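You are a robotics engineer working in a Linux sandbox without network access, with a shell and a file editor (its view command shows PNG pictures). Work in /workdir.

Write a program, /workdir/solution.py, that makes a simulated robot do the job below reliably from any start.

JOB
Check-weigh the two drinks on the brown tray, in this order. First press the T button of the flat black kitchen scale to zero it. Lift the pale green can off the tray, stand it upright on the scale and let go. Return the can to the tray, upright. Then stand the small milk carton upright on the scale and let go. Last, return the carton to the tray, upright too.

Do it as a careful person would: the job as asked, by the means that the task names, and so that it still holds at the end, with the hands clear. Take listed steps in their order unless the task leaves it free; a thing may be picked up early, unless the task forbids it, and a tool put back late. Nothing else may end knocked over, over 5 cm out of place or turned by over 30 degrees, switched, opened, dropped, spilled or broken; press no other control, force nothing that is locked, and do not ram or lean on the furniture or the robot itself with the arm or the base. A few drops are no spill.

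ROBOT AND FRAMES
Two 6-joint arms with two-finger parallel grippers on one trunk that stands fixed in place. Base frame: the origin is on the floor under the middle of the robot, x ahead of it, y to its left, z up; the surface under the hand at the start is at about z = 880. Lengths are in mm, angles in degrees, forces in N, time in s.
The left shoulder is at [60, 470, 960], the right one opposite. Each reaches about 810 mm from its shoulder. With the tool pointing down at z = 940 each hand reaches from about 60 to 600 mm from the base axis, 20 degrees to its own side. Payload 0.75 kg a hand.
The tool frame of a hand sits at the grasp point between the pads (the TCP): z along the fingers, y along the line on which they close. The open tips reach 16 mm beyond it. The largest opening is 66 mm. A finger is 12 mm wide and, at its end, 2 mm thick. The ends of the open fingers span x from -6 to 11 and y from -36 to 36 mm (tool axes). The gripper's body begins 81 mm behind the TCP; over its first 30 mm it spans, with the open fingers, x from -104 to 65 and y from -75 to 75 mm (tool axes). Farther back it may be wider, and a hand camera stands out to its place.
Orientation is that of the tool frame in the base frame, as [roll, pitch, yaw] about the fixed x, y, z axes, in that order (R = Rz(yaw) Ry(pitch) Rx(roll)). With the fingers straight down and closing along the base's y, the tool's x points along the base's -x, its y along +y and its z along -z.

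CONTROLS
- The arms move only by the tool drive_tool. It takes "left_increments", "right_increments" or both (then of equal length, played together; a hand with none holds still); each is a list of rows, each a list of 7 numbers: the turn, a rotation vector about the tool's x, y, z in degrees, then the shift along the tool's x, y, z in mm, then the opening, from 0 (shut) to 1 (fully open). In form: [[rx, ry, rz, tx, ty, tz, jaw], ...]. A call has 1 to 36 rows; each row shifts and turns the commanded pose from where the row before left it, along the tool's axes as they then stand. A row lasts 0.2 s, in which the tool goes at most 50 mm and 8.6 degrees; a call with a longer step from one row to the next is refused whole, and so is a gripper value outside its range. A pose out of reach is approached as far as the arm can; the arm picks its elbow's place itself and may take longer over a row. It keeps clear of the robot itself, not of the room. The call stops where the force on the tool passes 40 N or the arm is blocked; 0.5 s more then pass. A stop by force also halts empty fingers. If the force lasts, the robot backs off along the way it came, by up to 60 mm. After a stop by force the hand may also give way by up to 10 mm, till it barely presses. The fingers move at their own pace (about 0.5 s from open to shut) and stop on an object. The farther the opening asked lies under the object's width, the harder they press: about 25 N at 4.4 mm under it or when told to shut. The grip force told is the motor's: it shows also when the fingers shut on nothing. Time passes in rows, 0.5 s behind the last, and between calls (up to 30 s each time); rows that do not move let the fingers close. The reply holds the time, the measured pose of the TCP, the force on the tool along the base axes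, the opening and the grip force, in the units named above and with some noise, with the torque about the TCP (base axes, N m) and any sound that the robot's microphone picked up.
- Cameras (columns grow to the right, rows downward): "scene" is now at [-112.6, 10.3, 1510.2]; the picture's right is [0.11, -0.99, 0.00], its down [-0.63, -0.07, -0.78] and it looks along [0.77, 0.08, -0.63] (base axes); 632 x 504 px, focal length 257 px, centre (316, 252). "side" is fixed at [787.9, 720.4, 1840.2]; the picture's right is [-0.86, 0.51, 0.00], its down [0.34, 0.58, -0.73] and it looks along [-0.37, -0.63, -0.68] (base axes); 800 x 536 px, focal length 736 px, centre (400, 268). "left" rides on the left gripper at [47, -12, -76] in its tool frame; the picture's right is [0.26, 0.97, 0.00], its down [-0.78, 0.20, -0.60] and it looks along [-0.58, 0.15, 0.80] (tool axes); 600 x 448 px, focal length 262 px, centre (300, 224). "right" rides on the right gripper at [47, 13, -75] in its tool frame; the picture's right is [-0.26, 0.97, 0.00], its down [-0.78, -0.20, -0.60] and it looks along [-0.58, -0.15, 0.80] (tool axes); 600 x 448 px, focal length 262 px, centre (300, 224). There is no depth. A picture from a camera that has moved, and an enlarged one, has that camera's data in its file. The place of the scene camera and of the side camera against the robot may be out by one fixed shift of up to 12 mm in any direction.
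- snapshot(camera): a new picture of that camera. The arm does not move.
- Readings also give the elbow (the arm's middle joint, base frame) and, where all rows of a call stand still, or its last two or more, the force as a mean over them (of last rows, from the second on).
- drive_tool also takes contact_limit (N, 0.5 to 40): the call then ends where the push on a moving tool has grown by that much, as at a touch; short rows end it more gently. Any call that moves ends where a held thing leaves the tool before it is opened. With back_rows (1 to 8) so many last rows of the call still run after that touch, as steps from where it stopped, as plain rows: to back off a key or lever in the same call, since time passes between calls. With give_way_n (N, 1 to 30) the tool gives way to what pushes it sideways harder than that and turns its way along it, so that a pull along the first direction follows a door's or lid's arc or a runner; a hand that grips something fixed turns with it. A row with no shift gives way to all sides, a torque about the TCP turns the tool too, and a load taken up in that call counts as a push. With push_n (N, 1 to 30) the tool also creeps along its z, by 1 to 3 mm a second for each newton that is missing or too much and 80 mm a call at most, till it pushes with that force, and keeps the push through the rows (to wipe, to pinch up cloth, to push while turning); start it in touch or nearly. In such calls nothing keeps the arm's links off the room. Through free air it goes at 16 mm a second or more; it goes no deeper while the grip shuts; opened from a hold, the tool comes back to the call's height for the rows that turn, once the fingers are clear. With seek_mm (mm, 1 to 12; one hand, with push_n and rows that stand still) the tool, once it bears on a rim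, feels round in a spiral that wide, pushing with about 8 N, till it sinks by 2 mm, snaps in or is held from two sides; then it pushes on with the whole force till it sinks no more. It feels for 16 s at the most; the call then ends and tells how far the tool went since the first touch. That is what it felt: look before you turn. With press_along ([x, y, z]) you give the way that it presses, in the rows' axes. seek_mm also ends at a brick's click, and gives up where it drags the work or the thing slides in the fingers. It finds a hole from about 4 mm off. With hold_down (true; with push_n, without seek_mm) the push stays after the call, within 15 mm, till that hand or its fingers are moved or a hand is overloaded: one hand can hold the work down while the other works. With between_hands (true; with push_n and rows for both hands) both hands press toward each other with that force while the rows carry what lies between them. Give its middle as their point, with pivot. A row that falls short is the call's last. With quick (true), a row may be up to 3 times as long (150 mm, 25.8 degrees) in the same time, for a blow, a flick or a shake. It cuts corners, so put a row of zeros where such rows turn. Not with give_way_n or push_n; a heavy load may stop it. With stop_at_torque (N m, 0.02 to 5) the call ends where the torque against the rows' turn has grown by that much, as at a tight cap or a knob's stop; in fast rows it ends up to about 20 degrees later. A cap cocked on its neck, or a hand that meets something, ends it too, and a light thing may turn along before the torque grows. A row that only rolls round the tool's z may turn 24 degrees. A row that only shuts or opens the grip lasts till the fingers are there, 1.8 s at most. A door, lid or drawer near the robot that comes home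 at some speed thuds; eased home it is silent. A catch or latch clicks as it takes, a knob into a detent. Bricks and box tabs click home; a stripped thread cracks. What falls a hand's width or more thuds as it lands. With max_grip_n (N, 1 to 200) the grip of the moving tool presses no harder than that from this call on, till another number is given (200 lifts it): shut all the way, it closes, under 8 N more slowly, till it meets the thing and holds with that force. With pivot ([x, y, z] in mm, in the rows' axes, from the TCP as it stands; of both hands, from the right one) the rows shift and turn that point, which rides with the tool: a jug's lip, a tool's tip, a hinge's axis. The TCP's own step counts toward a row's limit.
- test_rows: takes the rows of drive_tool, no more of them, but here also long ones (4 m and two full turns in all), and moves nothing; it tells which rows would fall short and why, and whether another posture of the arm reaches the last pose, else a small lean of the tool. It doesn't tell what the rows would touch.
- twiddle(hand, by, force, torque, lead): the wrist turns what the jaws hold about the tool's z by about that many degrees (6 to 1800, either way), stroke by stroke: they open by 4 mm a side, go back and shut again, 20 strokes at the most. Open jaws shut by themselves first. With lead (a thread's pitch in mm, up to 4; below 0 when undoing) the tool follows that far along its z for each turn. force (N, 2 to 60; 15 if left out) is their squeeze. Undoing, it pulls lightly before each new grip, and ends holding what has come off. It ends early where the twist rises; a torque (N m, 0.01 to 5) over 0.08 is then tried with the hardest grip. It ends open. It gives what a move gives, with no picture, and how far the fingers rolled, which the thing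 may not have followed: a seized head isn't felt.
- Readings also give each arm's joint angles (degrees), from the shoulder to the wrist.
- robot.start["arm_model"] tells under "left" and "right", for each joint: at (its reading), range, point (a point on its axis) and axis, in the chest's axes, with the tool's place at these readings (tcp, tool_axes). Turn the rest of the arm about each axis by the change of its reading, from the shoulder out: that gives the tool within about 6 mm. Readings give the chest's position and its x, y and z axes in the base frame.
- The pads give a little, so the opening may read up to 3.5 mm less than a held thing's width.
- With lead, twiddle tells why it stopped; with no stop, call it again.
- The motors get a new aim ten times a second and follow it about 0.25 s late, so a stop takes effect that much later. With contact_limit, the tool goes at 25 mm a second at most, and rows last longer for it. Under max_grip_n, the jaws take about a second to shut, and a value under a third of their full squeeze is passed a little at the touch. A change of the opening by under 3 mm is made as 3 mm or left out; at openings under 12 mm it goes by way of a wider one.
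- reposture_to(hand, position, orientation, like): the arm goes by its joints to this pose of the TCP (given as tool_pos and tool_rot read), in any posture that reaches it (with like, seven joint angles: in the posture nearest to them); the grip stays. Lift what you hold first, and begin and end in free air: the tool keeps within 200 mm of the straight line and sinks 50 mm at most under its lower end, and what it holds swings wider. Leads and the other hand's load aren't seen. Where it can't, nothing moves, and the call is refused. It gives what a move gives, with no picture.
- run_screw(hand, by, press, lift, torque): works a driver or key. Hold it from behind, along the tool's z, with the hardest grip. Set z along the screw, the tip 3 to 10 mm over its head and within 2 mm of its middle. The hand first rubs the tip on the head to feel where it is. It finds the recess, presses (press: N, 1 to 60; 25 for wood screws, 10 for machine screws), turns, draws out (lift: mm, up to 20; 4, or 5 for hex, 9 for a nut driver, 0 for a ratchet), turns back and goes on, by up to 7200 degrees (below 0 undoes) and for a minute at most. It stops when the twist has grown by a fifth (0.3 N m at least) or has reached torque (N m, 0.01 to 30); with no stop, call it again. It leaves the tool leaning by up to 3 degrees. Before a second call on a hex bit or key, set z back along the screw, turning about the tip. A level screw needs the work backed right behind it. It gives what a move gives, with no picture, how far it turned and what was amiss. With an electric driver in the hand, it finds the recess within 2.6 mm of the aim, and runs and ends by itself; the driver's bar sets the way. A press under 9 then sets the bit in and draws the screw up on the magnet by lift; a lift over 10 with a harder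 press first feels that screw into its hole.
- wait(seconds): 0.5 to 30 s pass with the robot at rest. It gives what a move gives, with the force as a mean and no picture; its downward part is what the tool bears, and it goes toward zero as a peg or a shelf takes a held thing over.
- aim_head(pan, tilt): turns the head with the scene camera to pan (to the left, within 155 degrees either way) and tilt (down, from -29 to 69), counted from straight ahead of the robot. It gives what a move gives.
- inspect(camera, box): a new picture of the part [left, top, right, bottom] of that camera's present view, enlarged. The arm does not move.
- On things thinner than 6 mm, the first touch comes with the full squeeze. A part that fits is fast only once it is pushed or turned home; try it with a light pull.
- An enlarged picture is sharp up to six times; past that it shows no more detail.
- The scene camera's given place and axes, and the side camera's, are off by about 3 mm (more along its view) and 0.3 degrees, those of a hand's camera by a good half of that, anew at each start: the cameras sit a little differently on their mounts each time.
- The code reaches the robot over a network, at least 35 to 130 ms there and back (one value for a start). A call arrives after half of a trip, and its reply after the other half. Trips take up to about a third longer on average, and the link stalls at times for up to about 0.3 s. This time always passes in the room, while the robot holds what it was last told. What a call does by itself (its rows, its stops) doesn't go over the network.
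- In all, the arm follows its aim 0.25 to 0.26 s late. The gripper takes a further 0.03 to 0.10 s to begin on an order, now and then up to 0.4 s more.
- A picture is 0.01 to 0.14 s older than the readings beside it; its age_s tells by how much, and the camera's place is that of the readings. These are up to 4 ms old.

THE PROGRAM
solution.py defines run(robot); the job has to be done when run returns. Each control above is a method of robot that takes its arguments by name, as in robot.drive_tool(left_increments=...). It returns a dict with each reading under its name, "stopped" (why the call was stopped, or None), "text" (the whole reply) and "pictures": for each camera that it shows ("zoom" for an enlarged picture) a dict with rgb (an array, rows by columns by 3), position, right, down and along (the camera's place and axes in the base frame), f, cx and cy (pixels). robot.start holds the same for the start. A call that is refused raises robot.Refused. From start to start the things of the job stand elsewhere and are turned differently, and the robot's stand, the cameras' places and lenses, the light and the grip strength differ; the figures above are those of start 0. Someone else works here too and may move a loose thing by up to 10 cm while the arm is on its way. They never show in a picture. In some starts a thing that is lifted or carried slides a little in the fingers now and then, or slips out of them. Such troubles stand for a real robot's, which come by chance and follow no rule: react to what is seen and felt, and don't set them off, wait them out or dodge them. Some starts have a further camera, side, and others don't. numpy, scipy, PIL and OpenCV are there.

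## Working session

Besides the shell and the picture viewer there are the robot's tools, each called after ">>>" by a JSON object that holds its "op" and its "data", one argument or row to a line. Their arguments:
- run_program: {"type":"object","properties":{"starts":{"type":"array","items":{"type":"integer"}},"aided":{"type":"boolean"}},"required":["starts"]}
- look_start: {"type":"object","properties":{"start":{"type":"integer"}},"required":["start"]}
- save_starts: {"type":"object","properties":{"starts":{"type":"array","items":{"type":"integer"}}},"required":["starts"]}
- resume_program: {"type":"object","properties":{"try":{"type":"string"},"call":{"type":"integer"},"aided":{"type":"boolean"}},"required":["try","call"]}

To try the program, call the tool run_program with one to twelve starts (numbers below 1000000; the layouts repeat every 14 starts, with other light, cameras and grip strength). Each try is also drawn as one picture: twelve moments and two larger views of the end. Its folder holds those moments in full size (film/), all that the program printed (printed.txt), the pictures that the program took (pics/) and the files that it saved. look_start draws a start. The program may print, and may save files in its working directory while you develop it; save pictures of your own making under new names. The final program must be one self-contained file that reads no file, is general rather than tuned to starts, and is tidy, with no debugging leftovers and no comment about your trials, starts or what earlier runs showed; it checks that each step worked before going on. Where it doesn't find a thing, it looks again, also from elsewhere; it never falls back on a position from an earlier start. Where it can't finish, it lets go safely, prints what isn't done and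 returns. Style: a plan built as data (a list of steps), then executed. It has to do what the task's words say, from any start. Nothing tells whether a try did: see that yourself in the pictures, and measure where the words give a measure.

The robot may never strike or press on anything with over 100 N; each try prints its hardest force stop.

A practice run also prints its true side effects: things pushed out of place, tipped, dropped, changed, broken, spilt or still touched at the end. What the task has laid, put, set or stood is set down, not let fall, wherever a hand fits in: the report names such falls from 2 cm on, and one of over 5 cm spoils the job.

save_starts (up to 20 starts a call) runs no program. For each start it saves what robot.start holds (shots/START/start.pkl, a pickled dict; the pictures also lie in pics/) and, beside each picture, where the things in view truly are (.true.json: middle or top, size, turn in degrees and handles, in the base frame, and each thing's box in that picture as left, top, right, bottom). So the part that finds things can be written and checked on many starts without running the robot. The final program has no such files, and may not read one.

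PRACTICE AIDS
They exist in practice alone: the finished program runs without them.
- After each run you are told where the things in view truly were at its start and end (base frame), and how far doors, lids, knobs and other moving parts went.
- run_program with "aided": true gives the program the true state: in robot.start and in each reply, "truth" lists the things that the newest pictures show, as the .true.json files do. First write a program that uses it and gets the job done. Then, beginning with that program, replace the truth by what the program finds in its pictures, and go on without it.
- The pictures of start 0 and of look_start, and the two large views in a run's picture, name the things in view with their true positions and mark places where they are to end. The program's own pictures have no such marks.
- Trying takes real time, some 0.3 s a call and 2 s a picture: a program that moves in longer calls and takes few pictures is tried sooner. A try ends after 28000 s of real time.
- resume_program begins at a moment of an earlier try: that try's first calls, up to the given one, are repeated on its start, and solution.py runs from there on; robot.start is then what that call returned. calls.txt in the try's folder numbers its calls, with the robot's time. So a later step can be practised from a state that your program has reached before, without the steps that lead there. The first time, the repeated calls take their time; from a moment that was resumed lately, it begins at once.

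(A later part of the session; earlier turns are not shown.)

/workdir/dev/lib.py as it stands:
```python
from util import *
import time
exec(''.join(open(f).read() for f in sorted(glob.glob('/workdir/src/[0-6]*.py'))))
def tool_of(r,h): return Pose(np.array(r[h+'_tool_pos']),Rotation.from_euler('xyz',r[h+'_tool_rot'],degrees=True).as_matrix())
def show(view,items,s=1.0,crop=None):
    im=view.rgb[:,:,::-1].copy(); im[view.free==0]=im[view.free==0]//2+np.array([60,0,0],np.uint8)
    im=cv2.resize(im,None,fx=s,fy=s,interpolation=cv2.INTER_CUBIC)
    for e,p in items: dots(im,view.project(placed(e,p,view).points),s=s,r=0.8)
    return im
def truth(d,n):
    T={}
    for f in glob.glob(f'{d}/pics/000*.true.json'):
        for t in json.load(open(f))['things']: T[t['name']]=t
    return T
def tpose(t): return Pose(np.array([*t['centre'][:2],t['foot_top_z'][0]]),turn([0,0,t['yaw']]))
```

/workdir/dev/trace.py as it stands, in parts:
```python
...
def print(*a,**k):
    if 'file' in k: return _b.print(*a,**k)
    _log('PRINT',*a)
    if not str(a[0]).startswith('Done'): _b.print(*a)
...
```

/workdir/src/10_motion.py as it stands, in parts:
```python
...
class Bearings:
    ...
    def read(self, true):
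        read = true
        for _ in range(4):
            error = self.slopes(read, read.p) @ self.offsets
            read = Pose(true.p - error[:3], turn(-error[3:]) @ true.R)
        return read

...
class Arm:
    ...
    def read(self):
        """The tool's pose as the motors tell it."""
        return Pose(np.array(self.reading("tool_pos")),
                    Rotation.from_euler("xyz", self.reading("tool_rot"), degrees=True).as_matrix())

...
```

View /workdir/v/b.png

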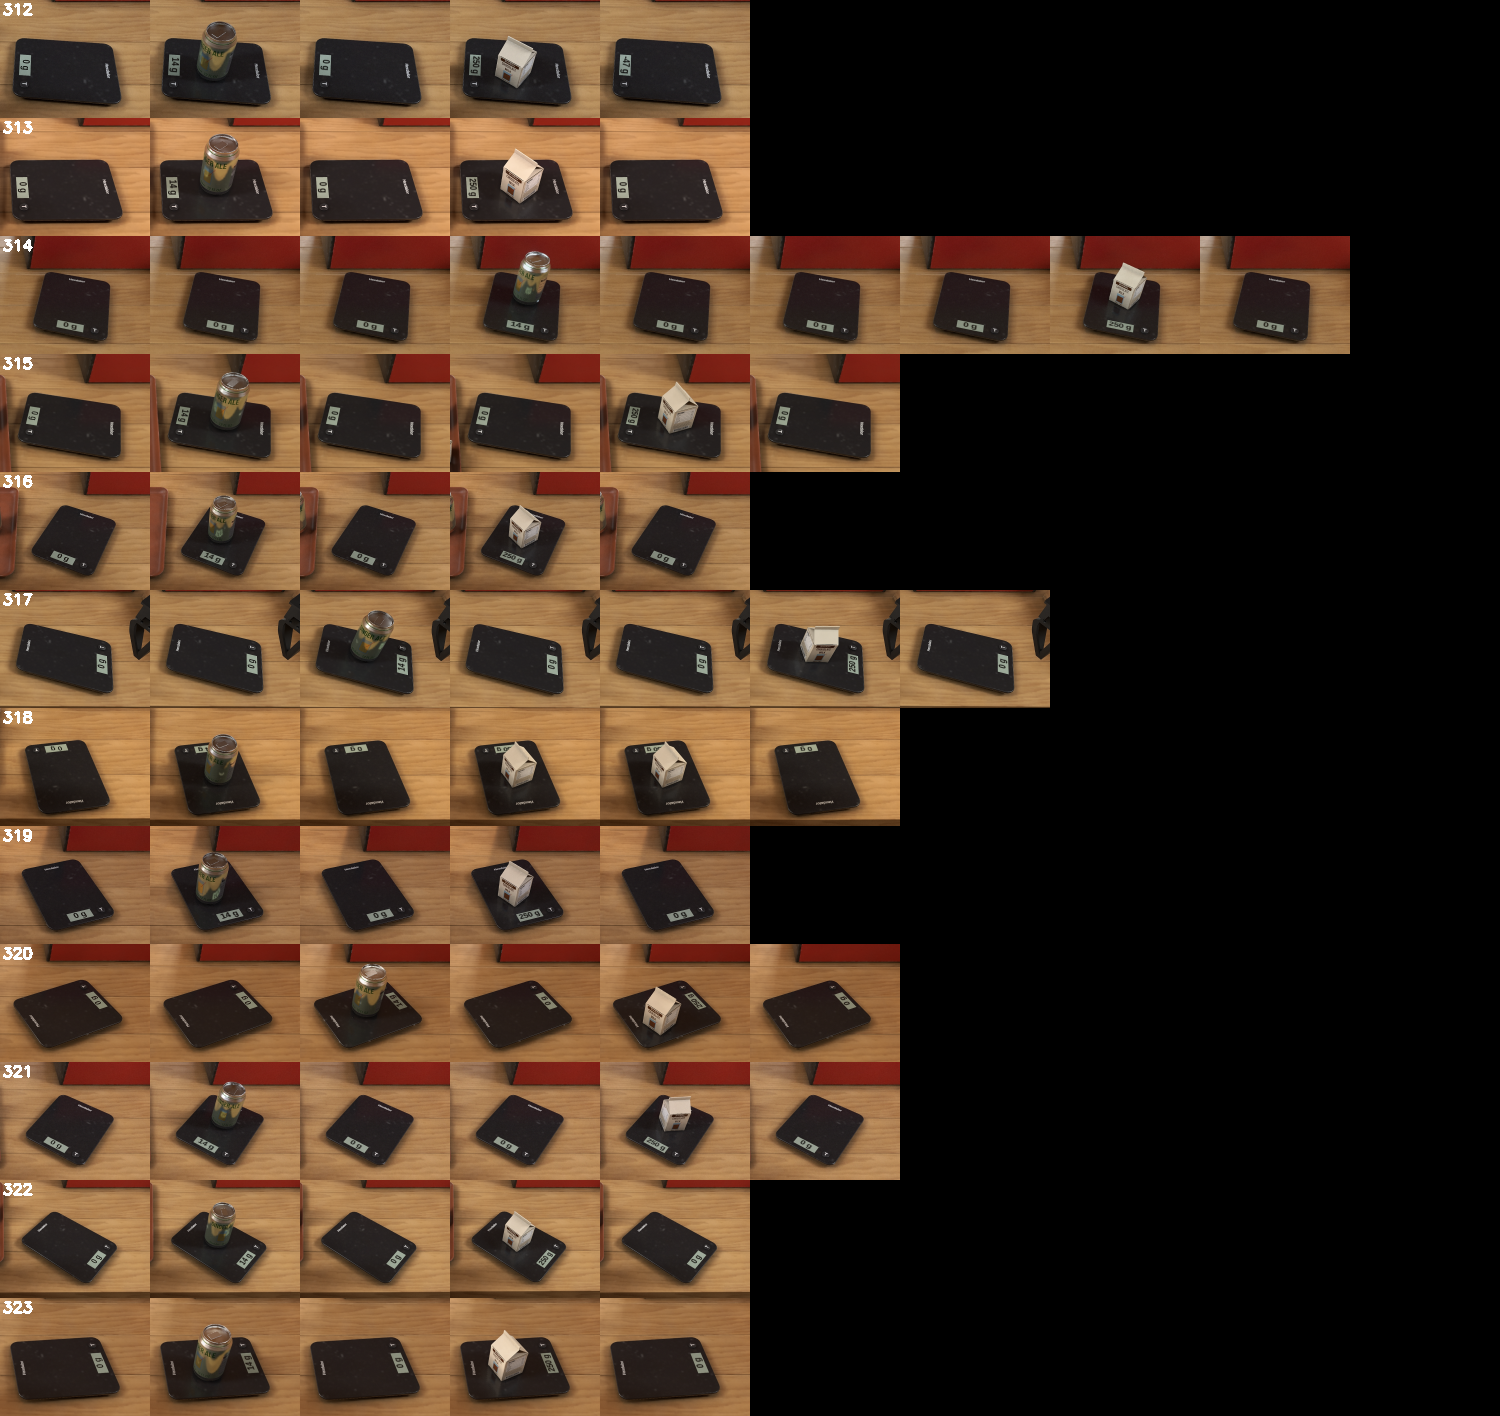

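```bash
cd /workdir && python3 - <<'EOF'
import glob,cv2,numpy as np
d='runs/043_start312'
fs=sorted(glob.glob(d+'/pics/*.png'),key=lambda f:int(f.split('/')[-1].split('_')[0]))
print(len(fs)); print([f.split('/')[-1] for f in fs[-70:]])
tiles=[]
for f in fs[-48:]:
    t=cv2.resize(cv2.imread(f),(240,180),interpolation=cv2.INTER_AREA); cv2.putText(t,f.split('/')[-1][:-4],(2,14),0,0.5,(0,255,255),2); tiles.append(t)
cv2.imwrite('v/a.png',np.vstack([np.hstack(tiles[i:i+8]) for i in range(0,48,8)]))
EOF
tail -120 runs/043_start312/calls.txt | awk '{printf "%s:%s:%s  ", $1,$2,$4} END{print ""}'; ls dev src; cat build.sh
```

```text
178
['277_left.png', '279_left.png', '281_left.png', '283_left.png', '286_left.png', '288_left.png', '290_left.png', '292_left.png', '294_left.png', '296_left.png', '298_left.png', '300_left.png', '302_left.png', '305_left.png', '306_zoom.png', '307_zoom.png', '321_zoom.png', '322_zoom.png', '324_left.png', '326_left.png', '328_left.png', '335_left.png', '338_left.png', '339_zoom.png', '340_zoom.png', '342_left.png', '345_left.png', '349_left.png', '351_left.png', '354_left.png', '356_left.png', '357_zoom.png', '358_zoom.png', '360_left.png', '362_left.png', '364_left.png', '367_left.png', '369_left.png', '371_left.png', '373_left.png', '375_left.png', '377_left.png', '379_left.png', '381_left.png', '384_left.png', '385_zoom.png', '386_zoom.png', '388_left.png', '391_left.png', '393_left.png', '395_left.png', '397_left.png', '399_left.png', '401_left.png', '403_left.png', '405_left.png', '407_left.png', '409_left.png', '411_left.png', '413_left.png', '415_left.png', '418_left.png', '420_left.png', '422_left.png', '424_left.png', '426_left.png', '427_zoom.png', '428_zoom.png', '443_zoom.png', '444_zoom.png']
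280:385.5:drive_tool  281:386.9:drive_tool  282:386.9:inspect  283:387.1:inspect  284:393.2:drive_tool  285:393.3:snapshot  286:396.0:drive_tool  287:396.1:snapshot  288:398.9:drive_tool  289:398.9:snapshot  290:400.3:drive_tool  291:401.5:drive_tool  292:402.7:drive_tool  293:406.6:drive_tool  294:409.2:drive_tool  295:409.3:snapshot  296:411.9:drive_tool  297:413.5:drive_tool  298:413.6:snapshot  299:413.7:inspect  300:413.9:inspect  301:416.8:drive_tool  302:416.9:snapshot  303:418.5:drive_tool  304:420.5:drive_tool  305:420.6:snapshot  306:422.1:drive_tool  307:423.9:drive_tool  308:424.0:snapshot  309:426.2:drive_tool  310:426.3:snapshot  311:429.6:drive_tool  312:432.2:drive_tool  313:432.3:snapshot  314:435.2:drive_tool  315:435.3:snapshot  316:435.4:inspect  317:435.6:inspect  318:437.8:drive_tool  319:437.9:snapshot  320:439.8:drive_tool  321:439.9:snapshot  322:441.7:drive_tool  323:441.8:snapshot  324:444.5:drive_tool  325:444.6:snapshot  326:446.5:drive_tool  327:446.6:snapshot  328:448.4:drive_tool  329:448.5:snapshot  330:450.4:drive_tool  331:450.5:snapshot  332:452.4:drive_tool  333:452.5:snapshot  334:454.4:drive_tool  335:454.5:snapshot  336:456.4:drive_tool  337:456.5:snapshot  338:458.4:drive_tool  339:458.4:snapshot  340:461.3:drive_tool  341:462.6:drive_tool  342:462.7:snapshot  343:463.6:inspect  344:463.8:inspect  345:466.0:drive_tool  346:466.1:snapshot  347:468.1:drive_tool  348:468.1:snapshot  349:470.0:drive_tool  350:470.1:snapshot  351:472.0:drive_tool  352:472.1:snapshot  353:473.9:drive_tool  354:474.0:snapshot  355:475.8:drive_tool  356:475.9:snapshot  357:477.8:drive_tool  358:477.9:snapshot  359:479.9:drive_tool  360:480.0:snapshot  361:481.9:drive_tool  362:482.0:snapshot  363:484.0:drive_tool  364:484.1:snapshot  365:486.0:drive_tool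  366:486.1:snapshot  367:488.0:drive_tool  368:488.1:snapshot  369:490.0:drive_tool  370:490.1:snapshot  371:491.9:drive_tool  372:492.0:snapshot  373:493.9:drive_tool  374:494.0:snapshot  375:495.9:drive_tool  376:496.0:snapshot  377:497.8:drive_tool  378:497.9:snapshot  379:499.8:drive_tool  380:499.8:snapshot  381:501.7:drive_tool  382:501.8:snapshot  383:502.0:inspect  384:502.1:inspect  385:505.1:drive_tool  386:506.7:drive_tool  387:508.2:drive_tool  388:509.8:drive_tool  389:511.4:drive_tool  390:513.0:drive_tool  391:514.6:drive_tool  392:517.1:drive_tool  393:521.1:drive_tool  394:523.7:drive_tool  395:525.1:drive_tool  396:528.1:drive_tool  397:529.5:drive_tool  398:529.6:inspect  399:529.8:inspect  
dev:
10_motion_plain.py
base.py
e1.py
e2.py
e3.py
e4.py
e5.py
e6.py
e7.py
e8.py
e9.py
ed.py
exp1.py
exp2.py
exp3.py
inject.py
inject2.py
kin.py
lib.py
link.py
probe1.py
probe2.py
summ.py
t1.py
t10.py
t11.py
t12.py
t13.py
t14.py
t15.py
t16.py
t17.py
t18.py
t19.py
t2.py
t20.py
t21.py
t22.py
t23.py
t24.py
t25.py
t26.py
t27.py
t28.py
t29.py
t3.py
t30.py
t31.py
t32.py
t33.py
t34.py
t35.py
t36.py
t37.py
t4.py
t5.py
t6.py
t7.py
t8.py
t9.py
trace.py
util.py
variants.py

src:
00_head.py
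10_motion.py
20_shapes.py
30_vision.py
40_plan.py
50_room.py
60_job.py
#!/bin/bash
cd /workdir
if [ "$1" = dev ]; then cat src/*.py dev/trace.py > solution.py; else cat src/*.py > solution.py; fi
python3 -c "import solution"
```

View /workdir/v/a.png

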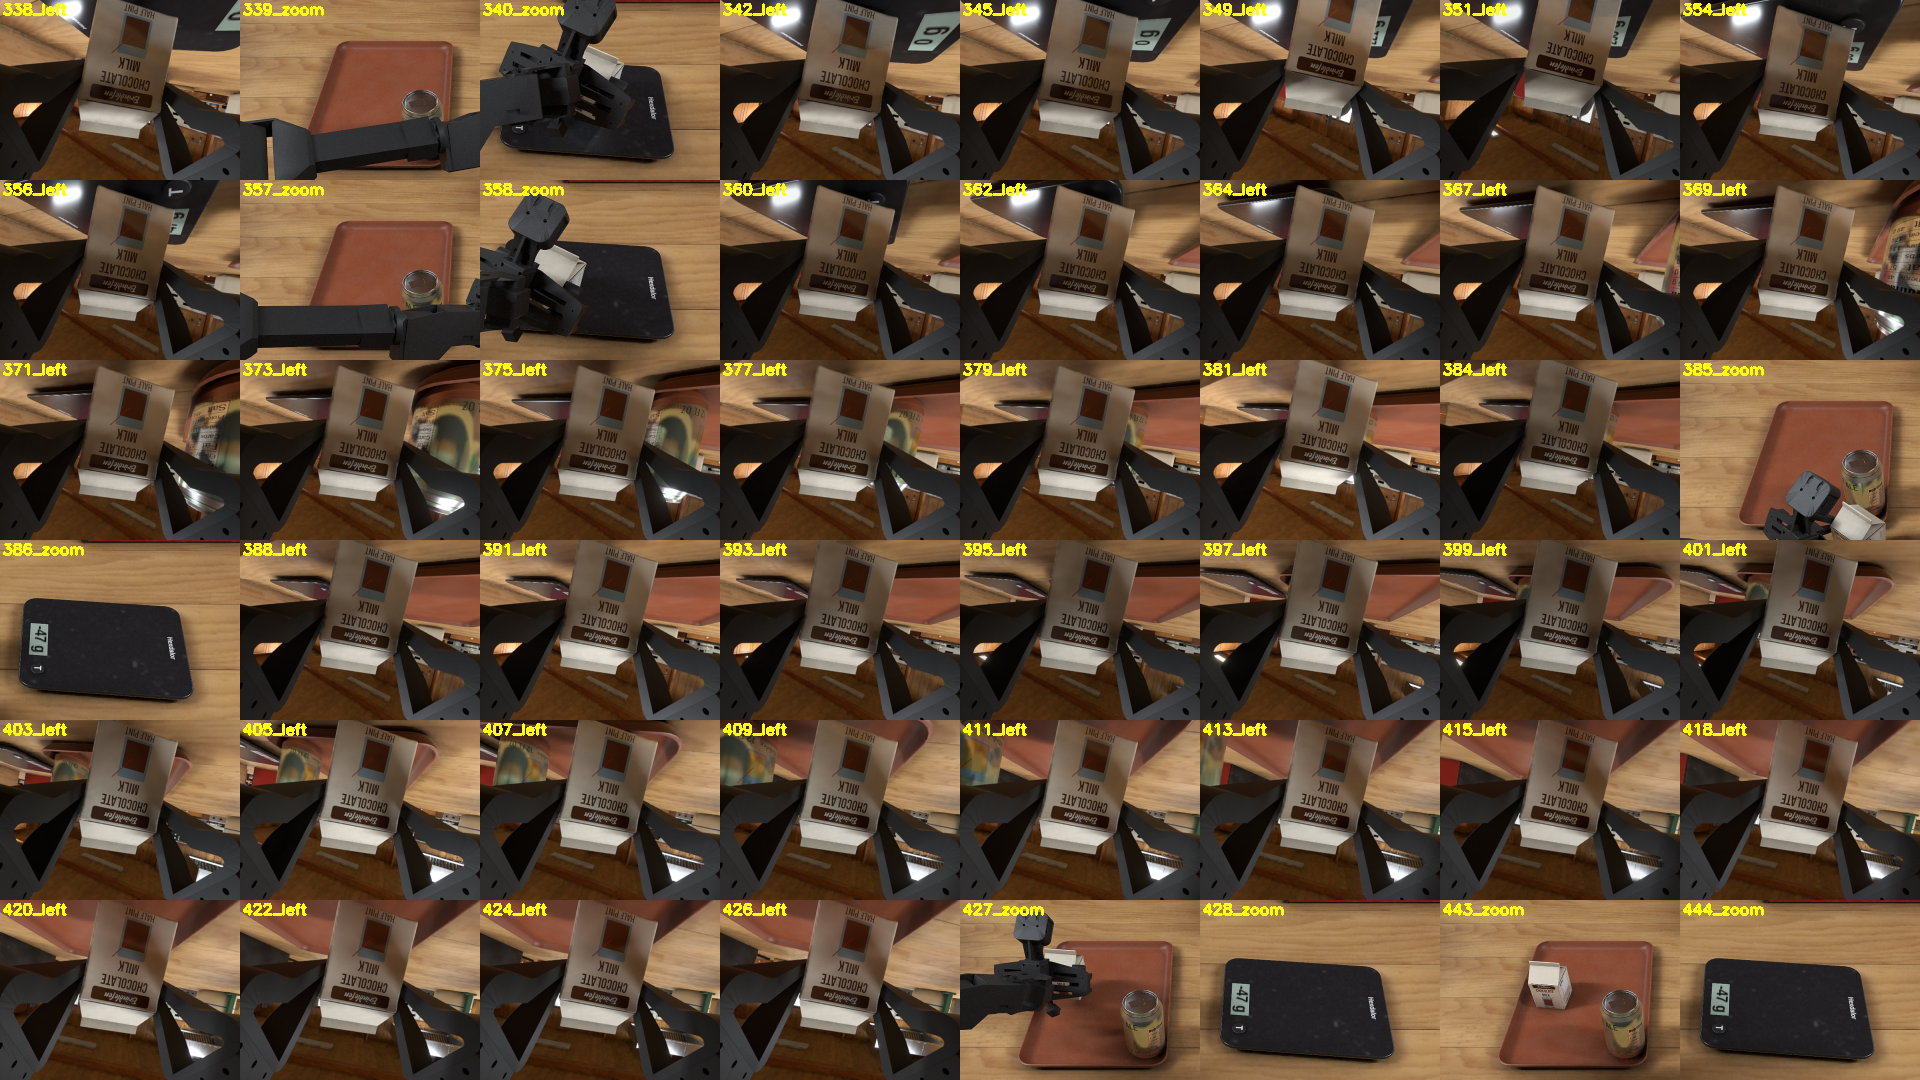

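```bash
cd /workdir && python3 - <<'EOF'
import cv2,numpy as np
d='runs/043_start312/pics/'
t=[cv2.imread(d+f'{n}_left.png') for n in (345,349,351,354,356,360)]
for a,n in zip(t,(345,349,351,354,356,360)): cv2.putText(a,str(n),(4,24),0,0.8,(0,255,255),2)
cv2.imwrite('v/a.png',np.vstack([np.hstack(t[:3]),np.hstack(t[3:])]))
EOF
cp solution.py solution_v42.py; cp -r src src_v42; cat dev/trace.py; cat dev/summ.py | head -40
```

```text
# ======== development tracing
import pickle, time as _time
np.set_printoptions(precision=1, suppress=True, linewidth=200)
_N={Can:'empty soda can',Carton:'chocolate milk carton',Scale:'kitchen scale',Tray:'mess tray'}
_T={}; _LOG=open('trace.txt','w') if False else None; _L=[None]
def _log(*a):
    global _LOG
    if _LOG is None: _LOG=open('trace.txt','w')
    print('%5.0f #%d'%(_L[0].reading['time'],_L[0].n),*a,file=_LOG,flush=True)
_call=Link.call
def _c(self,name,**kw):
    _L[0]=self; self.n=getattr(self,'n',0)+1
    if not hasattr(self,'keys'): self.keys=set(l.split(':')[0] for l in self.robot.start['text'].split('\n'))
    r=_call(self,name,**kw)
    for t in r.get('truth') or []: _T[t['name']]=t
    if 'left_tool_pos' in r:
        for l in r['text'].split('\n'):
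            if l.split(':')[0] not in self.keys and 'joints allow' not in l and 'mean force' not in l and 'stops so far' not in l: _log('   !!',name,l)
    return r
Link.call=_c
def _tp(sh):
    t=_T.get(_N[sh])
    return None if t is None else np.array([*t['centre'][:2],t['foot_top_z'][0]])
def _ts(sh):
    t=_T.get(_N[sh])
    return '' if t is None else 'true %s yaw %.0f tilt %.0f'%(_tp(sh),t['yaw'],t['tilt'])
_search=search; _last=[None]
def search(*a,**k):
    f=_search(*a,**k); _last[0]=f; return f
_sight=Hand.sight
def _s(self,shape,expected,radius,known=None):
    try: r=_sight(self,shape,expected,radius,known)
    except Setback: _log('  sight FAIL',shape.name,'%.2f %.2f'%_last[0][1:],_ts(shape)); raise
    _log('  sight',self.hand,shape.name,'%.2f %.2f'%_last[0][1:],'vs exp',r.p+r.R@shape.mark-expected.p-expected.R@shape.mark,'yaw %.1f'%heading(r.R[:,0]),('off',self.bearings.offsets) if known else '')
    return r
Hand.sight=_s
_good=good
def good(shape,fit,seen,**k):
    g=_good(shape,fit,seen,**k); _SC[shape.name]='%.2f/%.2f'%fit[1:]
    if not g: _log('    low',shape.name,'%.2f %.2f'%fit[1:],fit.pose.p)
    return g
_SC={}
def _wrap(cls,name,after):
    f=getattr(cls,name)
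    def g(self,*a,**k):
        r=f(self,*a,**k); after(self,r,*a,**k); return r
    setattr(cls,name,g)
def _pl(room): return ' | '.join('%s %s %.0f %s%s'%(s.name,p.p[:2].round(),heading(p.R[:,0]),_SC.get(s.name),' '+_ts(s) if s in DRINKS else '') for s,p in room.places.items())
_wrap(Room,'survey',lambda s,r:_log('survey',_pl(s)))
_wrap(Room,'glance',lambda s,r,*a:_log('  glance',r,_pl(s)))
_wrap(Hand,'trim',lambda s,r,t:(_log('  trim',t.R.T@(s.pose.p-t.p),turn_of(t.R.T@s.pose.R),np.round(s.reading('joint angles'))),setattr(s,'_t',t)))
_sj=Arm.set_jaws
def _j(self,opening,force=200,rows=5):
    before=self.pose; _sj(self,opening,force,rows)
    if opening!=1 or self.width<65.5 or hasattr(self,'_t'):
        t=getattr(self,'_t',None)
        _log('  jaws',self.hand,opening,force,'->',self.width,self.reading('finger_force'),'at' if opening==0.5 else '',*((pointing(heading(t.R[:,1])-90,0).T@(before.p-t.p),turn_of(t.R.T@before.R)) if t and opening==0.5 else ()))
        if opening==1: self.__dict__.pop('_t',None)
Arm.set_jaws=_j
_wrap(Arm,'sink',lambda s,r,*d:_log('    sink z %.1f f %.1f'%(s.pose.p[2],s.bearing_force())))
_take=Job.take
def _t(self,hand,drink,grip):
    _log('take',drink.name,grip.hand,'az %.0f'%grip.azimuth,grip.tilt); r=_take(self,hand,drink,grip); _inh(r,'grasp'); return r
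Job.take=_t
def _inh(ld,tag):
    t=_T.get(_N[ld.drink]); h=ld.hand
    seen=compose(h.pose,compose(ld.fit.pose,ld.bias))
    _log('   inhand',ld.drink.name,tag,'fit %.2f'%ld.fit.score,'low %.0f'%hull_of(ld.drink,seen)[:,2].min(),'lean %.0f'%turn_of(seen.R@turn(-heading(seen.R[:,0])*UP)).dot(h.pose.R[:,1]),'held %.0f'%ld.lowest[2],
         '| true low %.0f tilt %.0f'%(t['foot_top_z'][0],t['tilt']) if t else '','w',h.width,h.reading('finger_force'),'f',np.round(h.reading('ft_force')),'xy',ld.pose.p[:2].round(),'firm' if ld.firm else 'POOR')
_wrap(Load,'has_shifted',lambda s,r:_inh(s,'SHIFT' if r else 'same'))
_wrap(Load,'regrip',lambda s,r:_inh(s,'REGRIP'))
_wrap(Job,'new_route',lambda s,r,ld,*a:_log('  new route',r and len(r),r and r[-1].p,'tilt %.0f upright %.0f'%(ld.tilt,ld.upright_tilt)))
_sd=Job.set_down
def _d(self,ld,spot):
    _log('set down',spot.p,'az %.0f'%spot.azimuth,'tcp z %.1f'%ld.tool_pose(spot).p[2],'width',ld.hand.width,np.round(ld.hand.reading('joint angles'))); _sd(self,ld,spot)
Job.set_down=_d
import builtins as _b
def print(*a,**k):
    if 'file' in k: return _b.print(*a,**k)
    _log('PRINT',*a)
    if not str(a[0]).startswith('Done'): _b.print(*a)
_fo=Arm.follow
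def _f(self,w,step=25.0,degrees=5.0,settle=True):
    q0=self.chain.arm_joints(self.read); _fo(self,w,step,degrees,settle)
    if step<30:
        r=self.bearings.read(w[-1]); q=self.chain.arm_joints(r)
        _log('     follow',self.hand[0],'J%.1f'%self.jaw,'out %.0f'%apart(self.chain.wrist(r),self.chain.shoulder),'dq',q-q0,'err q',np.round(self.chain.arm_joints(self.read)-q,2).tolist(),'cmd',np.round(self.chain.arm_joints(self.command)-q,2).tolist(),'err',self.pose.p-w[-1].p,'learnt',np.round(self.learnt[1],2).tolist())
Arm.follow=_f
import sys,re,glob
for d in sys.argv[1:]:
    L=open(d+'/trace.txt').read().split('\n'); out=[]; sc={}; tz=None; k=0; lows=[]; t0=0
    for l in L:
        m=re.search(r'take (\w+) (\w)\w+ az (\S+) (\d+)',l)
        if m: out.append(f'\n   {m[1]} {m[2]}{m[3]}/{m[4]}'); k=0
        m=re.search(r'sight \w+ (\w+) (\S+) (\S+) vs',l)
        if m and 'FAIL' not in l: sc.setdefault(m[1],[]).append(float(m[2]))
        m=re.search(r'jaws \w+ 0.5 \d+ -> (\S+) \S+ at (\[.*?\])',l)
        if m and k==0: out.append(f' w{m[1]}')
        m=re.search(r'inhand \w+ (\w+) fit (\S+) low (\S+) lean (\S+) held \S+ (?:\| true low (\d+) tilt (\d+))? *w (\S+) (\S+)',l)
        if m:
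            k+=1; sc.setdefault('in',[]).append(float(m[2]))
            if m[1]=='grasp': t0=float(l.split()[0])
            if m[1] in('SHIFT','REGRIP'): out.append(f' [{m[1]} k{k} t{float(l.split()[0])-t0:.0f} low {m[3]}/{m[5]} lean {m[4]}/{m[6]} w{m[7]}{" POOR" if "POOR" in l else ""}]')
        m=re.search(r'set down (\[.*?\]) az (\S+) tcp z (\S+) width (\S+)',l)
        if m: out.append(f' -> k{k}'); tz=float(m[3]); n=0
        m=re.search(r'sink z (\S+)',l)
        if m: z=float(m[1]); n=globals().get('n',0)+1
        if 'jaws' in l and '1.0 200' in l and tz: out.append(f' touch {z-tz:+.0f}/{n}'); tz=None
        if 'glance True' in l: out.append(' MOVED')
        if 'INJECT' in l: out.append(' INJ')
        if ('!!' in l and 'heard: click' not in l and 'so far' not in l) or 'FAIL' in l or ('PRINT' in l and 'Done' not in l): out.append('\n      *** '+l[:130])
    print(d[5:],L[-2][:10],{k:min(v) for k,v in sc.items()},'clicks',sum('heard: click' in l for l in L),''.join(out))
```

View /workdir/v/a.png

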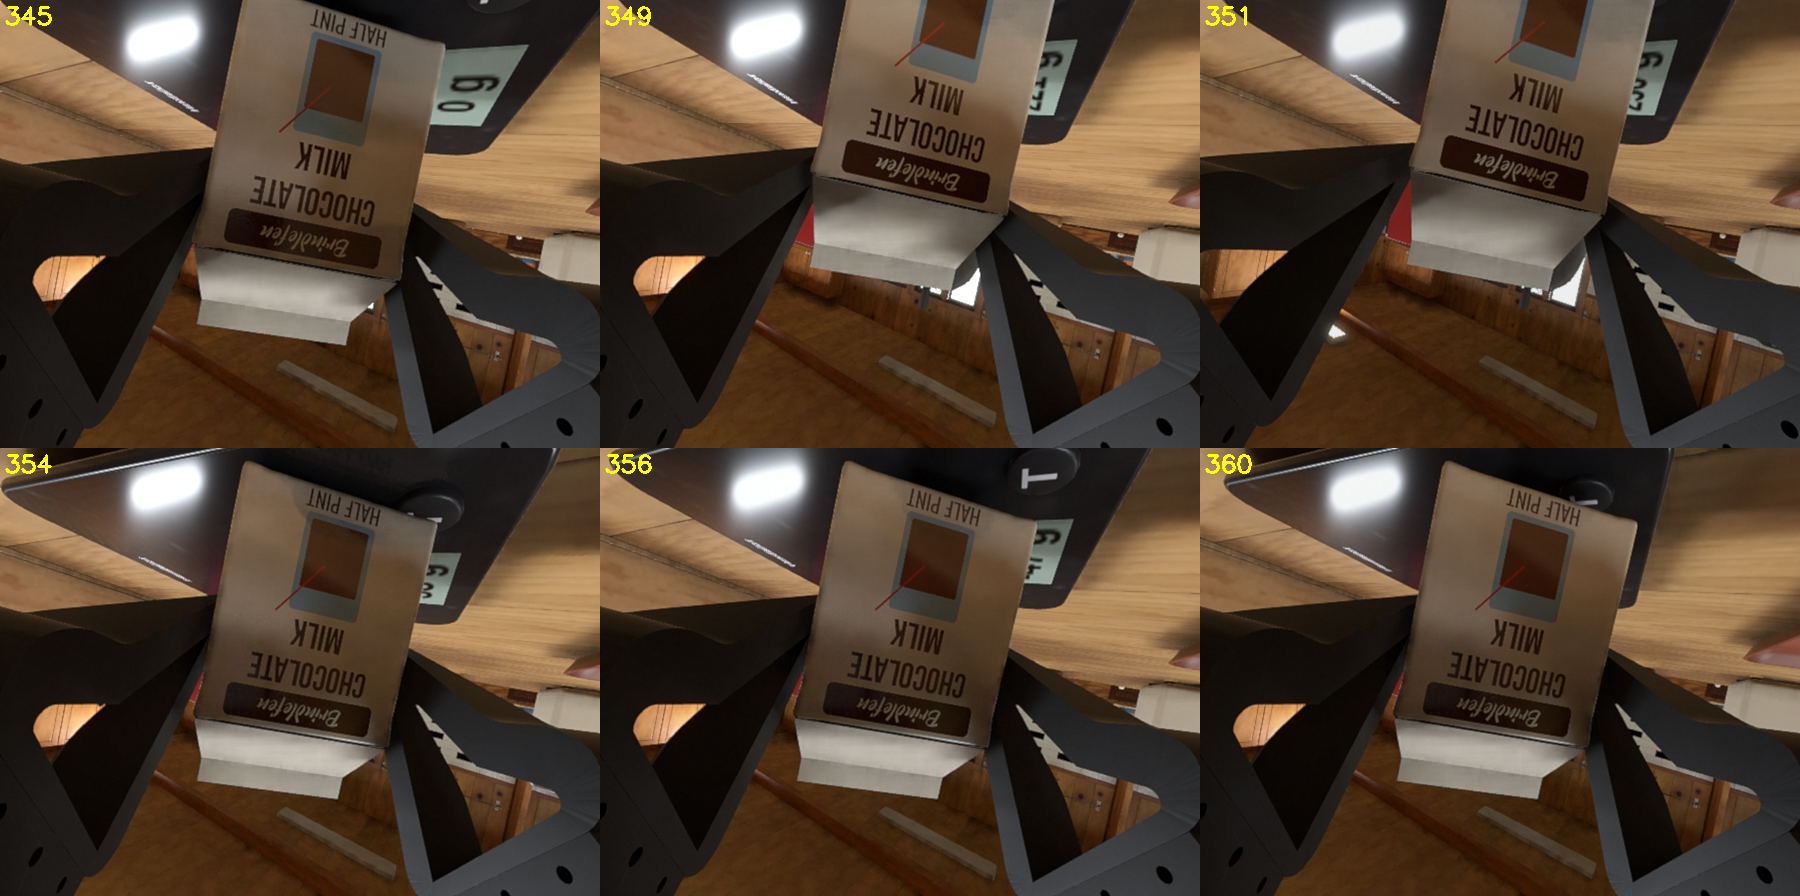

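```bash
cd /workdir && cat > solution.py <<'EOF'
def run(robot):
    print(robot.start["text"])
EOF
echo ok
```

```text
ok
```

>>> {"op": "resume_program", "data": {
  "try": "043_start312",
  "call": 304
}}

```text
start 312: the program ran to its end; ended at 421 s after 0 calls; force stops 0; side effects: chocolate milk is still touched; picture: runs/044_start312/film.png
truly, at the start (base frame, mm): kitchen scale tare button middle [345.0, -69.0, 899.0], slid to -0.0 (shut 0.0, open 2.0); empty soda can middle [480.0, 120.0, 945.0], turned -90.0 degrees; kitchen scale middle [392.0, -160.0, 889.0], turned 175.0 degrees; mess tray middle [480.0, 170.0, 890.0], turned 0.0 degrees; chocolate milk carton middle [480.0, 250.0, 933.0], turned -90.0 degrees
truly, at the end (base frame, mm): kitchen scale tare button middle [345.0, -69.0, 899.0], slid to -0.0 (shut 0.0, open 2.0); empty soda can middle [357.0, 83.0, 945.0], turned -157.0 degrees; kitchen scale middle [392.0, -160.0, 889.0], turned 175.0 degrees; mess tray middle [480.0, 170.0, 890.0], turned 0.0 degrees; chocolate milk carton middle [356.0, -118.0, 958.0], turned -126.0 degrees; orange middle [366.0, -609.0, 921.0], turned -101.0 degrees; orange middle [440.0, -628.0, 919.0], turned -52.0 degrees; orange middle [354.0, -685.0, 918.0], turned -39.0 degrees
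truly, parts that move: kitchen scale tare button slides from 0 (shut) to 2 (open) mm: -0 at the start, -0 to 2 on the way, -0 at the end; third island back left drawer slides from 0 (shut) to 260 (open) mm: 0 at the start, 0 to 0 on the way, 0 at the end
time: 420.5
left_tool_pos: [353.0, -115.2, 961.4]
left_tool_rot: [179.0, 55.2, 142.6]
left_ft_force: [8.0, -25.4, -6.0]
left_mean force: [8.2, -25.44, -5.17]
left_torque: [0.29, 0.12, 0.39]
left_gripper_width: 56.8
left_finger_force: 13.1
left_joint angles: [71.8, 36.8, 0.0, 70.4, -54.0, 36.2, 69.5]
left_elbow: [131.1, 254.1, 1164.0]
right_tool_pos: [213.0, -362.0, 1121.7]
right_tool_rot: [178.3, 2.1, -152.2]
right_ft_force: [0.8, -1.0, 0.1]
right_mean force: [0.32, -0.4, 0.05]
right_torque: [-0.02, -0.02, 0.0]
right_gripper_width: 66.0
right_finger_force: 0.0
right_joint angles: [33.6, -32.5, 0.0, 107.8, 1.6, 102.5, 6.1]
right_elbow: [-32.3, -531.0, 1244.9]
left joints allow a turn about the tool's z of: [240.0, -100.0]
chest position: [-0.1, 0.1, 960.2]
chest axes: [[1.0, 0.0, 0.0], [0.0, 1.0, 0.0], [0.0, 0.0, 1.0]]
head pan, tilt: [0.0, 48.0]
```

>>> {"op": "resume_program", "data": {
  "try": "043_start312",
  "call": 306
}}

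```text
start 312: the program ran to its end; ended at 422 s after 0 calls; force stops 0; side effects: chocolate milk is still touched; picture: runs/045_start312/film.png
truly, at the start (base frame, mm): kitchen scale tare button middle [345.0, -69.0, 899.0], slid to -0.0 (shut 0.0, open 2.0); empty soda can middle [480.0, 120.0, 945.0], turned -90.0 degrees; kitchen scale middle [392.0, -160.0, 889.0], turned 175.0 degrees; mess tray middle [480.0, 170.0, 890.0], turned 0.0 degrees; chocolate milk carton middle [480.0, 250.0, 933.0], turned -90.0 degrees
truly, at the end (base frame, mm): kitchen scale tare button middle [345.0, -69.0, 899.0], slid to -0.0 (shut 0.0, open 2.0); empty soda can middle [357.0, 83.0, 945.0], turned -157.0 degrees; kitchen scale middle [392.0, -160.0, 889.0], turned 175.0 degrees; mess tray middle [480.0, 170.0, 890.0], turned 0.0 degrees; chocolate milk carton middle [355.0, -119.0, 964.0], turned -126.0 degrees; orange middle [366.0, -609.0, 921.0], turned -101.0 degrees; orange middle [440.0, -628.0, 919.0], turned -52.0 degrees; orange middle [354.0, -685.0, 918.0], turned -39.0 degrees
truly, parts that move: kitchen scale tare button slides from 0 (shut) to 2 (open) mm: -0 at the start, -0 to -0 on the way, -0 at the end
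time: 422.1
left_tool_pos: [352.2, -115.9, 967.0]
left_tool_rot: [-180.0, 55.4, 143.3]
left_ft_force: [0.9, -3.3, -11.7]
left_mean force: [0.97, -3.06, -11.09]
left_torque: [-0.18, -0.07, -0.26]
left_gripper_width: 56.8
left_finger_force: 13.1
left_joint angles: [71.8, 36.4, 0.0, 70.2, -53.4, 36.2, 69.2]
left_elbow: [130.1, 255.1, 1166.0]
right_tool_pos: [213.0, -362.0, 1121.7]
right_tool_rot: [178.3, 2.1, -152.2]
right_ft_force: [0.8, -1.0, 0.1]
right_mean force: [0.32, -0.4, 0.05]
right_torque: [-0.02, -0.02, 0.0]
right_gripper_width: 66.0
right_finger_force: 0.0
right_joint angles: [33.6, -32.5, 0.0, 107.8, 1.6, 102.5, 6.1]
right_elbow: [-32.3, -531.0, 1244.9]
left joints allow a turn about the tool's z of: [240.0, -100.0]
chest position: [-0.1, 0.1, 960.2]
chest axes: [[1.0, 0.0, 0.0], [0.0, 1.0, 0.0], [0.0, 0.0, 1.0]]
head pan, tilt: [0.0, 48.0]
```

>>> {"op": "resume_program", "data": {
  "try": "043_start312",
  "call": 307
}}

```text
start 312: the program ran to its end; ended at 424 s after 0 calls; force stops 0; side effects: chocolate milk is still touched; picture: runs/046_start312/film.png
truly, at the start (base frame, mm): kitchen scale tare button middle [345.0, -69.0, 899.0], slid to -0.0 (shut 0.0, open 2.0); empty soda can middle [480.0, 120.0, 945.0], turned -90.0 degrees; kitchen scale middle [392.0, -160.0, 889.0], turned 175.0 degrees; mess tray middle [480.0, 170.0, 890.0], turned 0.0 degrees; chocolate milk carton middle [480.0, 250.0, 933.0], turned -90.0 degrees
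truly, at the end (base frame, mm): kitchen scale tare button middle [345.0, -69.0, 898.0], slid to 1.1 (shut 0.0, open 2.0); empty soda can middle [357.0, 83.0, 945.0], turned -157.0 degrees; kitchen scale middle [392.0, -160.0, 889.0], turned 175.0 degrees; mess tray middle [480.0, 170.0, 890.0], turned 0.0 degrees; chocolate milk carton middle [352.0, -105.0, 948.0], turned -128.0 degrees; orange middle [366.0, -609.0, 921.0], turned -101.0 degrees; orange middle [440.0, -628.0, 919.0], turned -52.0 degrees; orange middle [354.0, -685.0, 918.0], turned -39.0 degrees
truly, parts that move: kitchen scale tare button slides from 0 (shut) to 2 (open) mm: -0 at the start, -0 to 1.1 on the way, 1.1 at the end
time: 423.9
left_tool_pos: [345.9, -100.2, 970.1]
left_tool_rot: [179.6, 55.9, 142.6]
left_ft_force: [6.5, -22.3, -4.0]
left_mean force: [6.96, -22.3, -2.86]
left_torque: [0.29, -0.09, 0.36]
left_gripper_width: 56.8
left_finger_force: 14.3
left_joint angles: [71.9, 32.6, 0.0, 76.5, -57.1, 34.5, 73.0]
left_elbow: [126.1, 269.1, 1181.0]
right_tool_pos: [213.0, -362.0, 1121.7]
right_tool_rot: [178.3, 2.1, -152.2]
right_ft_force: [0.8, -1.0, 0.1]
right_mean force: [0.32, -0.4, 0.05]
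right_torque: [-0.02, -0.02, 0.0]
right_gripper_width: 66.0
right_finger_force: 0.0
right_joint angles: [33.6, -32.5, 0.0, 107.8, 1.6, 102.5, 6.1]
right_elbow: [-32.3, -531.0, 1244.9]
left joints allow a turn about the tool's z of: [250.0, -100.0]
chest position: [-0.1, 0.1, 960.2]
chest axes: [[1.0, 0.0, 0.0], [0.0, 1.0, 0.0], [0.0, 0.0, 1.0]]
head pan, tilt: [0.0, 48.0]
heard: click
```

```bash
cd /workdir && ./build.sh && cmp solution.py solution_v42.py && echo restored; python3 - <<'EOF'
import glob,re
n=0
for f in sorted(glob.glob('runs/*/trace.txt')):
    L=open(f).read().split('\n'); n+=1
    done=[i for i,l in enumerate(L) if 'Done: press' in l]
    cl=[i for i,l in enumerate(L) if 'heard' in l]
    if not done: continue
    late=[L[i] for i in cl if i>done[0]]
    early=[L[i].split('heard')[-1] for i in cl if i<done[0]]
    if late or len(early)!=1: print(f,early,[l[:70] for l in late])
print(n)
EOF
ls -la dev/t2*.py dev/t3*.py | head -30; head -30 dev/t33.py dev/t34.py dev/t35.py
```

```text
restored
runs/015_start103/trace.txt [': click'] ['  263 #146    !! drive_tool heard: click']
runs/025_start6/trace.txt [': click', ': click'] []
runs/025_start7/trace.txt [': click'] ['  467 #330    !! drive_tool heard: click']
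runs/026_start228/trace.txt [': click'] ['  381 #289    !! drive_tool heard: click']
131
-rw-r--r-- 1 agent agent  275 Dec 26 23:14 dev/t2.py
-rw-r--r-- 1 agent agent  522 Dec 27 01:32 dev/t20.py
-rw-r--r-- 1 agent agent 1097 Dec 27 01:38 dev/t21.py
-rw-r--r-- 1 agent agent 1395 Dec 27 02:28 dev/t22.py
-rw-r--r-- 1 agent agent 2473 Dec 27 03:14 dev/t23.py
-rw-r--r-- 1 agent agent 1800 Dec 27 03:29 dev/t24.py
-rw-r--r-- 1 agent agent  537 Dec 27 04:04 dev/t25.py
-rw-r--r-- 1 agent agent 2086 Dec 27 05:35 dev/t26.py
-rw-r--r-- 1 agent agent 2396 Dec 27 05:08 dev/t27.py
-rw-r--r-- 1 agent agent  911 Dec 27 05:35 dev/t28.py
-rw-r--r-- 1 agent agent 1895 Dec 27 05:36 dev/t29.py
-rw-r--r-- 1 agent agent  471 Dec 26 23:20 dev/t3.py
-rw-r--r-- 1 agent agent  454 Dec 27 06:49 dev/t30.py
-rw-r--r-- 1 agent agent 1163 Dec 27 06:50 dev/t31.py
-rw-r--r-- 1 agent agent  587 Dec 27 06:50 dev/t32.py
-rw-r--r-- 1 agent agent  679 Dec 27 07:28 dev/t33.py
-rw-r--r-- 1 agent agent  988 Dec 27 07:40 dev/t34.py
-rw-r--r-- 1 agent agent 1114 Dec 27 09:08 dev/t35.py
-rw-r--r-- 1 agent agent  892 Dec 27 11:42 dev/t36.py
-rw-r--r-- 1 agent agent  949 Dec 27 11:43 dev/t37.py
==> dev/t33.py <==
import re,glob,sys,numpy as np
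for d in sorted(sum((glob.glob(a) for a in sys.argv[1:]),[])):
    best={}; out=None; lag={}
    for l in open(d+'/trace.txt'):
        m=re.search(r'follow (\w) J\S+ out (\d+) dq \[([^\]]*)\].*learnt \[([^\]]*)\]',l)
        if m: h,out,dq=m[1],int(m[2]),np.array(m[3].split(),float); lag[h]=min(lag.get(h,0),float(m[4].split(',')[0]))
        m=re.search(r'inhand (\w+) same.* f \[([^\]]*)\]',l)
        if m:
            f=np.linalg.norm(np.array(m[2].split(),float)); k=h+('in' if dq[2]>0 else 'out')
            if f>best.get(k,(0,))[0]: best[k]=(round(f),out)
    print(d[-8:],' '.join('%s %d@%d'%(k,*v) for k,v in sorted(best.items())),lag)

==> dev/t34.py <==
from t19 import *
import lib
def one(args):
    s,L=args; next_carry.__globals__['LONGEST_STRETCH']=L
    arms,P=setup(s); home={d:P[d].p for d in (Can,Carton)}; out=''
    for d,base in ((Can,Scale),(Can,Tray),(Carton,Scale),(Carton,Tray)):
        for k in range(4):
            w,leg,how=choose(arms,P,d,base,home[d]); out+=how
            if not leg: return s,L,out
            ch=arms[leg.grip.hand].chain; e=leg.route[-1]
            st=max(ch.stretch(f(w,*sp,leg.grip.tilt)) for sp in (Spot(P[w].p,leg.grip.azimuth),e) for f in (grasp_pose,hover_pose,look_pose))
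            sl=max(ch.stretch(grasp_pose(w,*sp,leg.grip.tilt)) for sp in leg.route)
            out+='%s%d:%.0f/%.0f '%(leg.grip.hand[0],leg.grip.tilt,sl,st)
            P[w]=Pose(e.p,turn([0,0,e.azimuth-leg.grip.azimuth])@P[w].R)
            if how in 'Dd': break
        out+='| '
    return s,L,out
with Pool(2) as p:
    for r in p.map(one,[(s,L) for s in range(14) for L in map(float,sys.argv[1:])],1): print(*r)

==> dev/t35.py <==
from t19 import *
def one(args):
    s,L=args; G=next_carry.__globals__
    G['MARGINS']=([Margins(14.0,L)] if L<586 else [])+[Margins(14.0,586.0),Margins(14.0,598.0),Margins(5.0,598.0)]
    arms,P=setup(s); home={d:P[d].p for d in (Can,Carton)}; out=''; t0=time.time()
    for d,base in ((Can,Scale),(Can,Tray),(Carton,Scale),(Carton,Tray)):
        for k in range(4):
            w,leg,how=choose(arms,P,d,base,home[d]); out+=how
            if not leg: return s,L,out
            ch=arms[leg.grip.hand].chain; e=leg.route[-1]
            st=max(ch.stretch(f(w,*sp,leg.grip.tilt)) for sp in (Spot(P[w].p,leg.grip.azimuth),e) for f in (grasp_pose,hover_pose,look_pose))
            sl=max(ch.stretch(grasp_pose(w,*sp,leg.grip.tilt)) for sp in leg.route)
            out+='%s%d:%.0f/%.0f '%(leg.grip.hand[0],leg.grip.tilt,sl,st)
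            P[w]=Pose(e.p,turn([0,0,e.azimuth-leg.grip.azimuth])@P[w].R)
            if how in 'Dd': break
        out+='| '
    return s,L,out,'%.0fs'%(time.time()-t0)
with Pool(2) as p:
    for r in p.map(one,[(s,L) for s in range(14) for L in map(float,sys.argv[1:])],1): print(*r)
```

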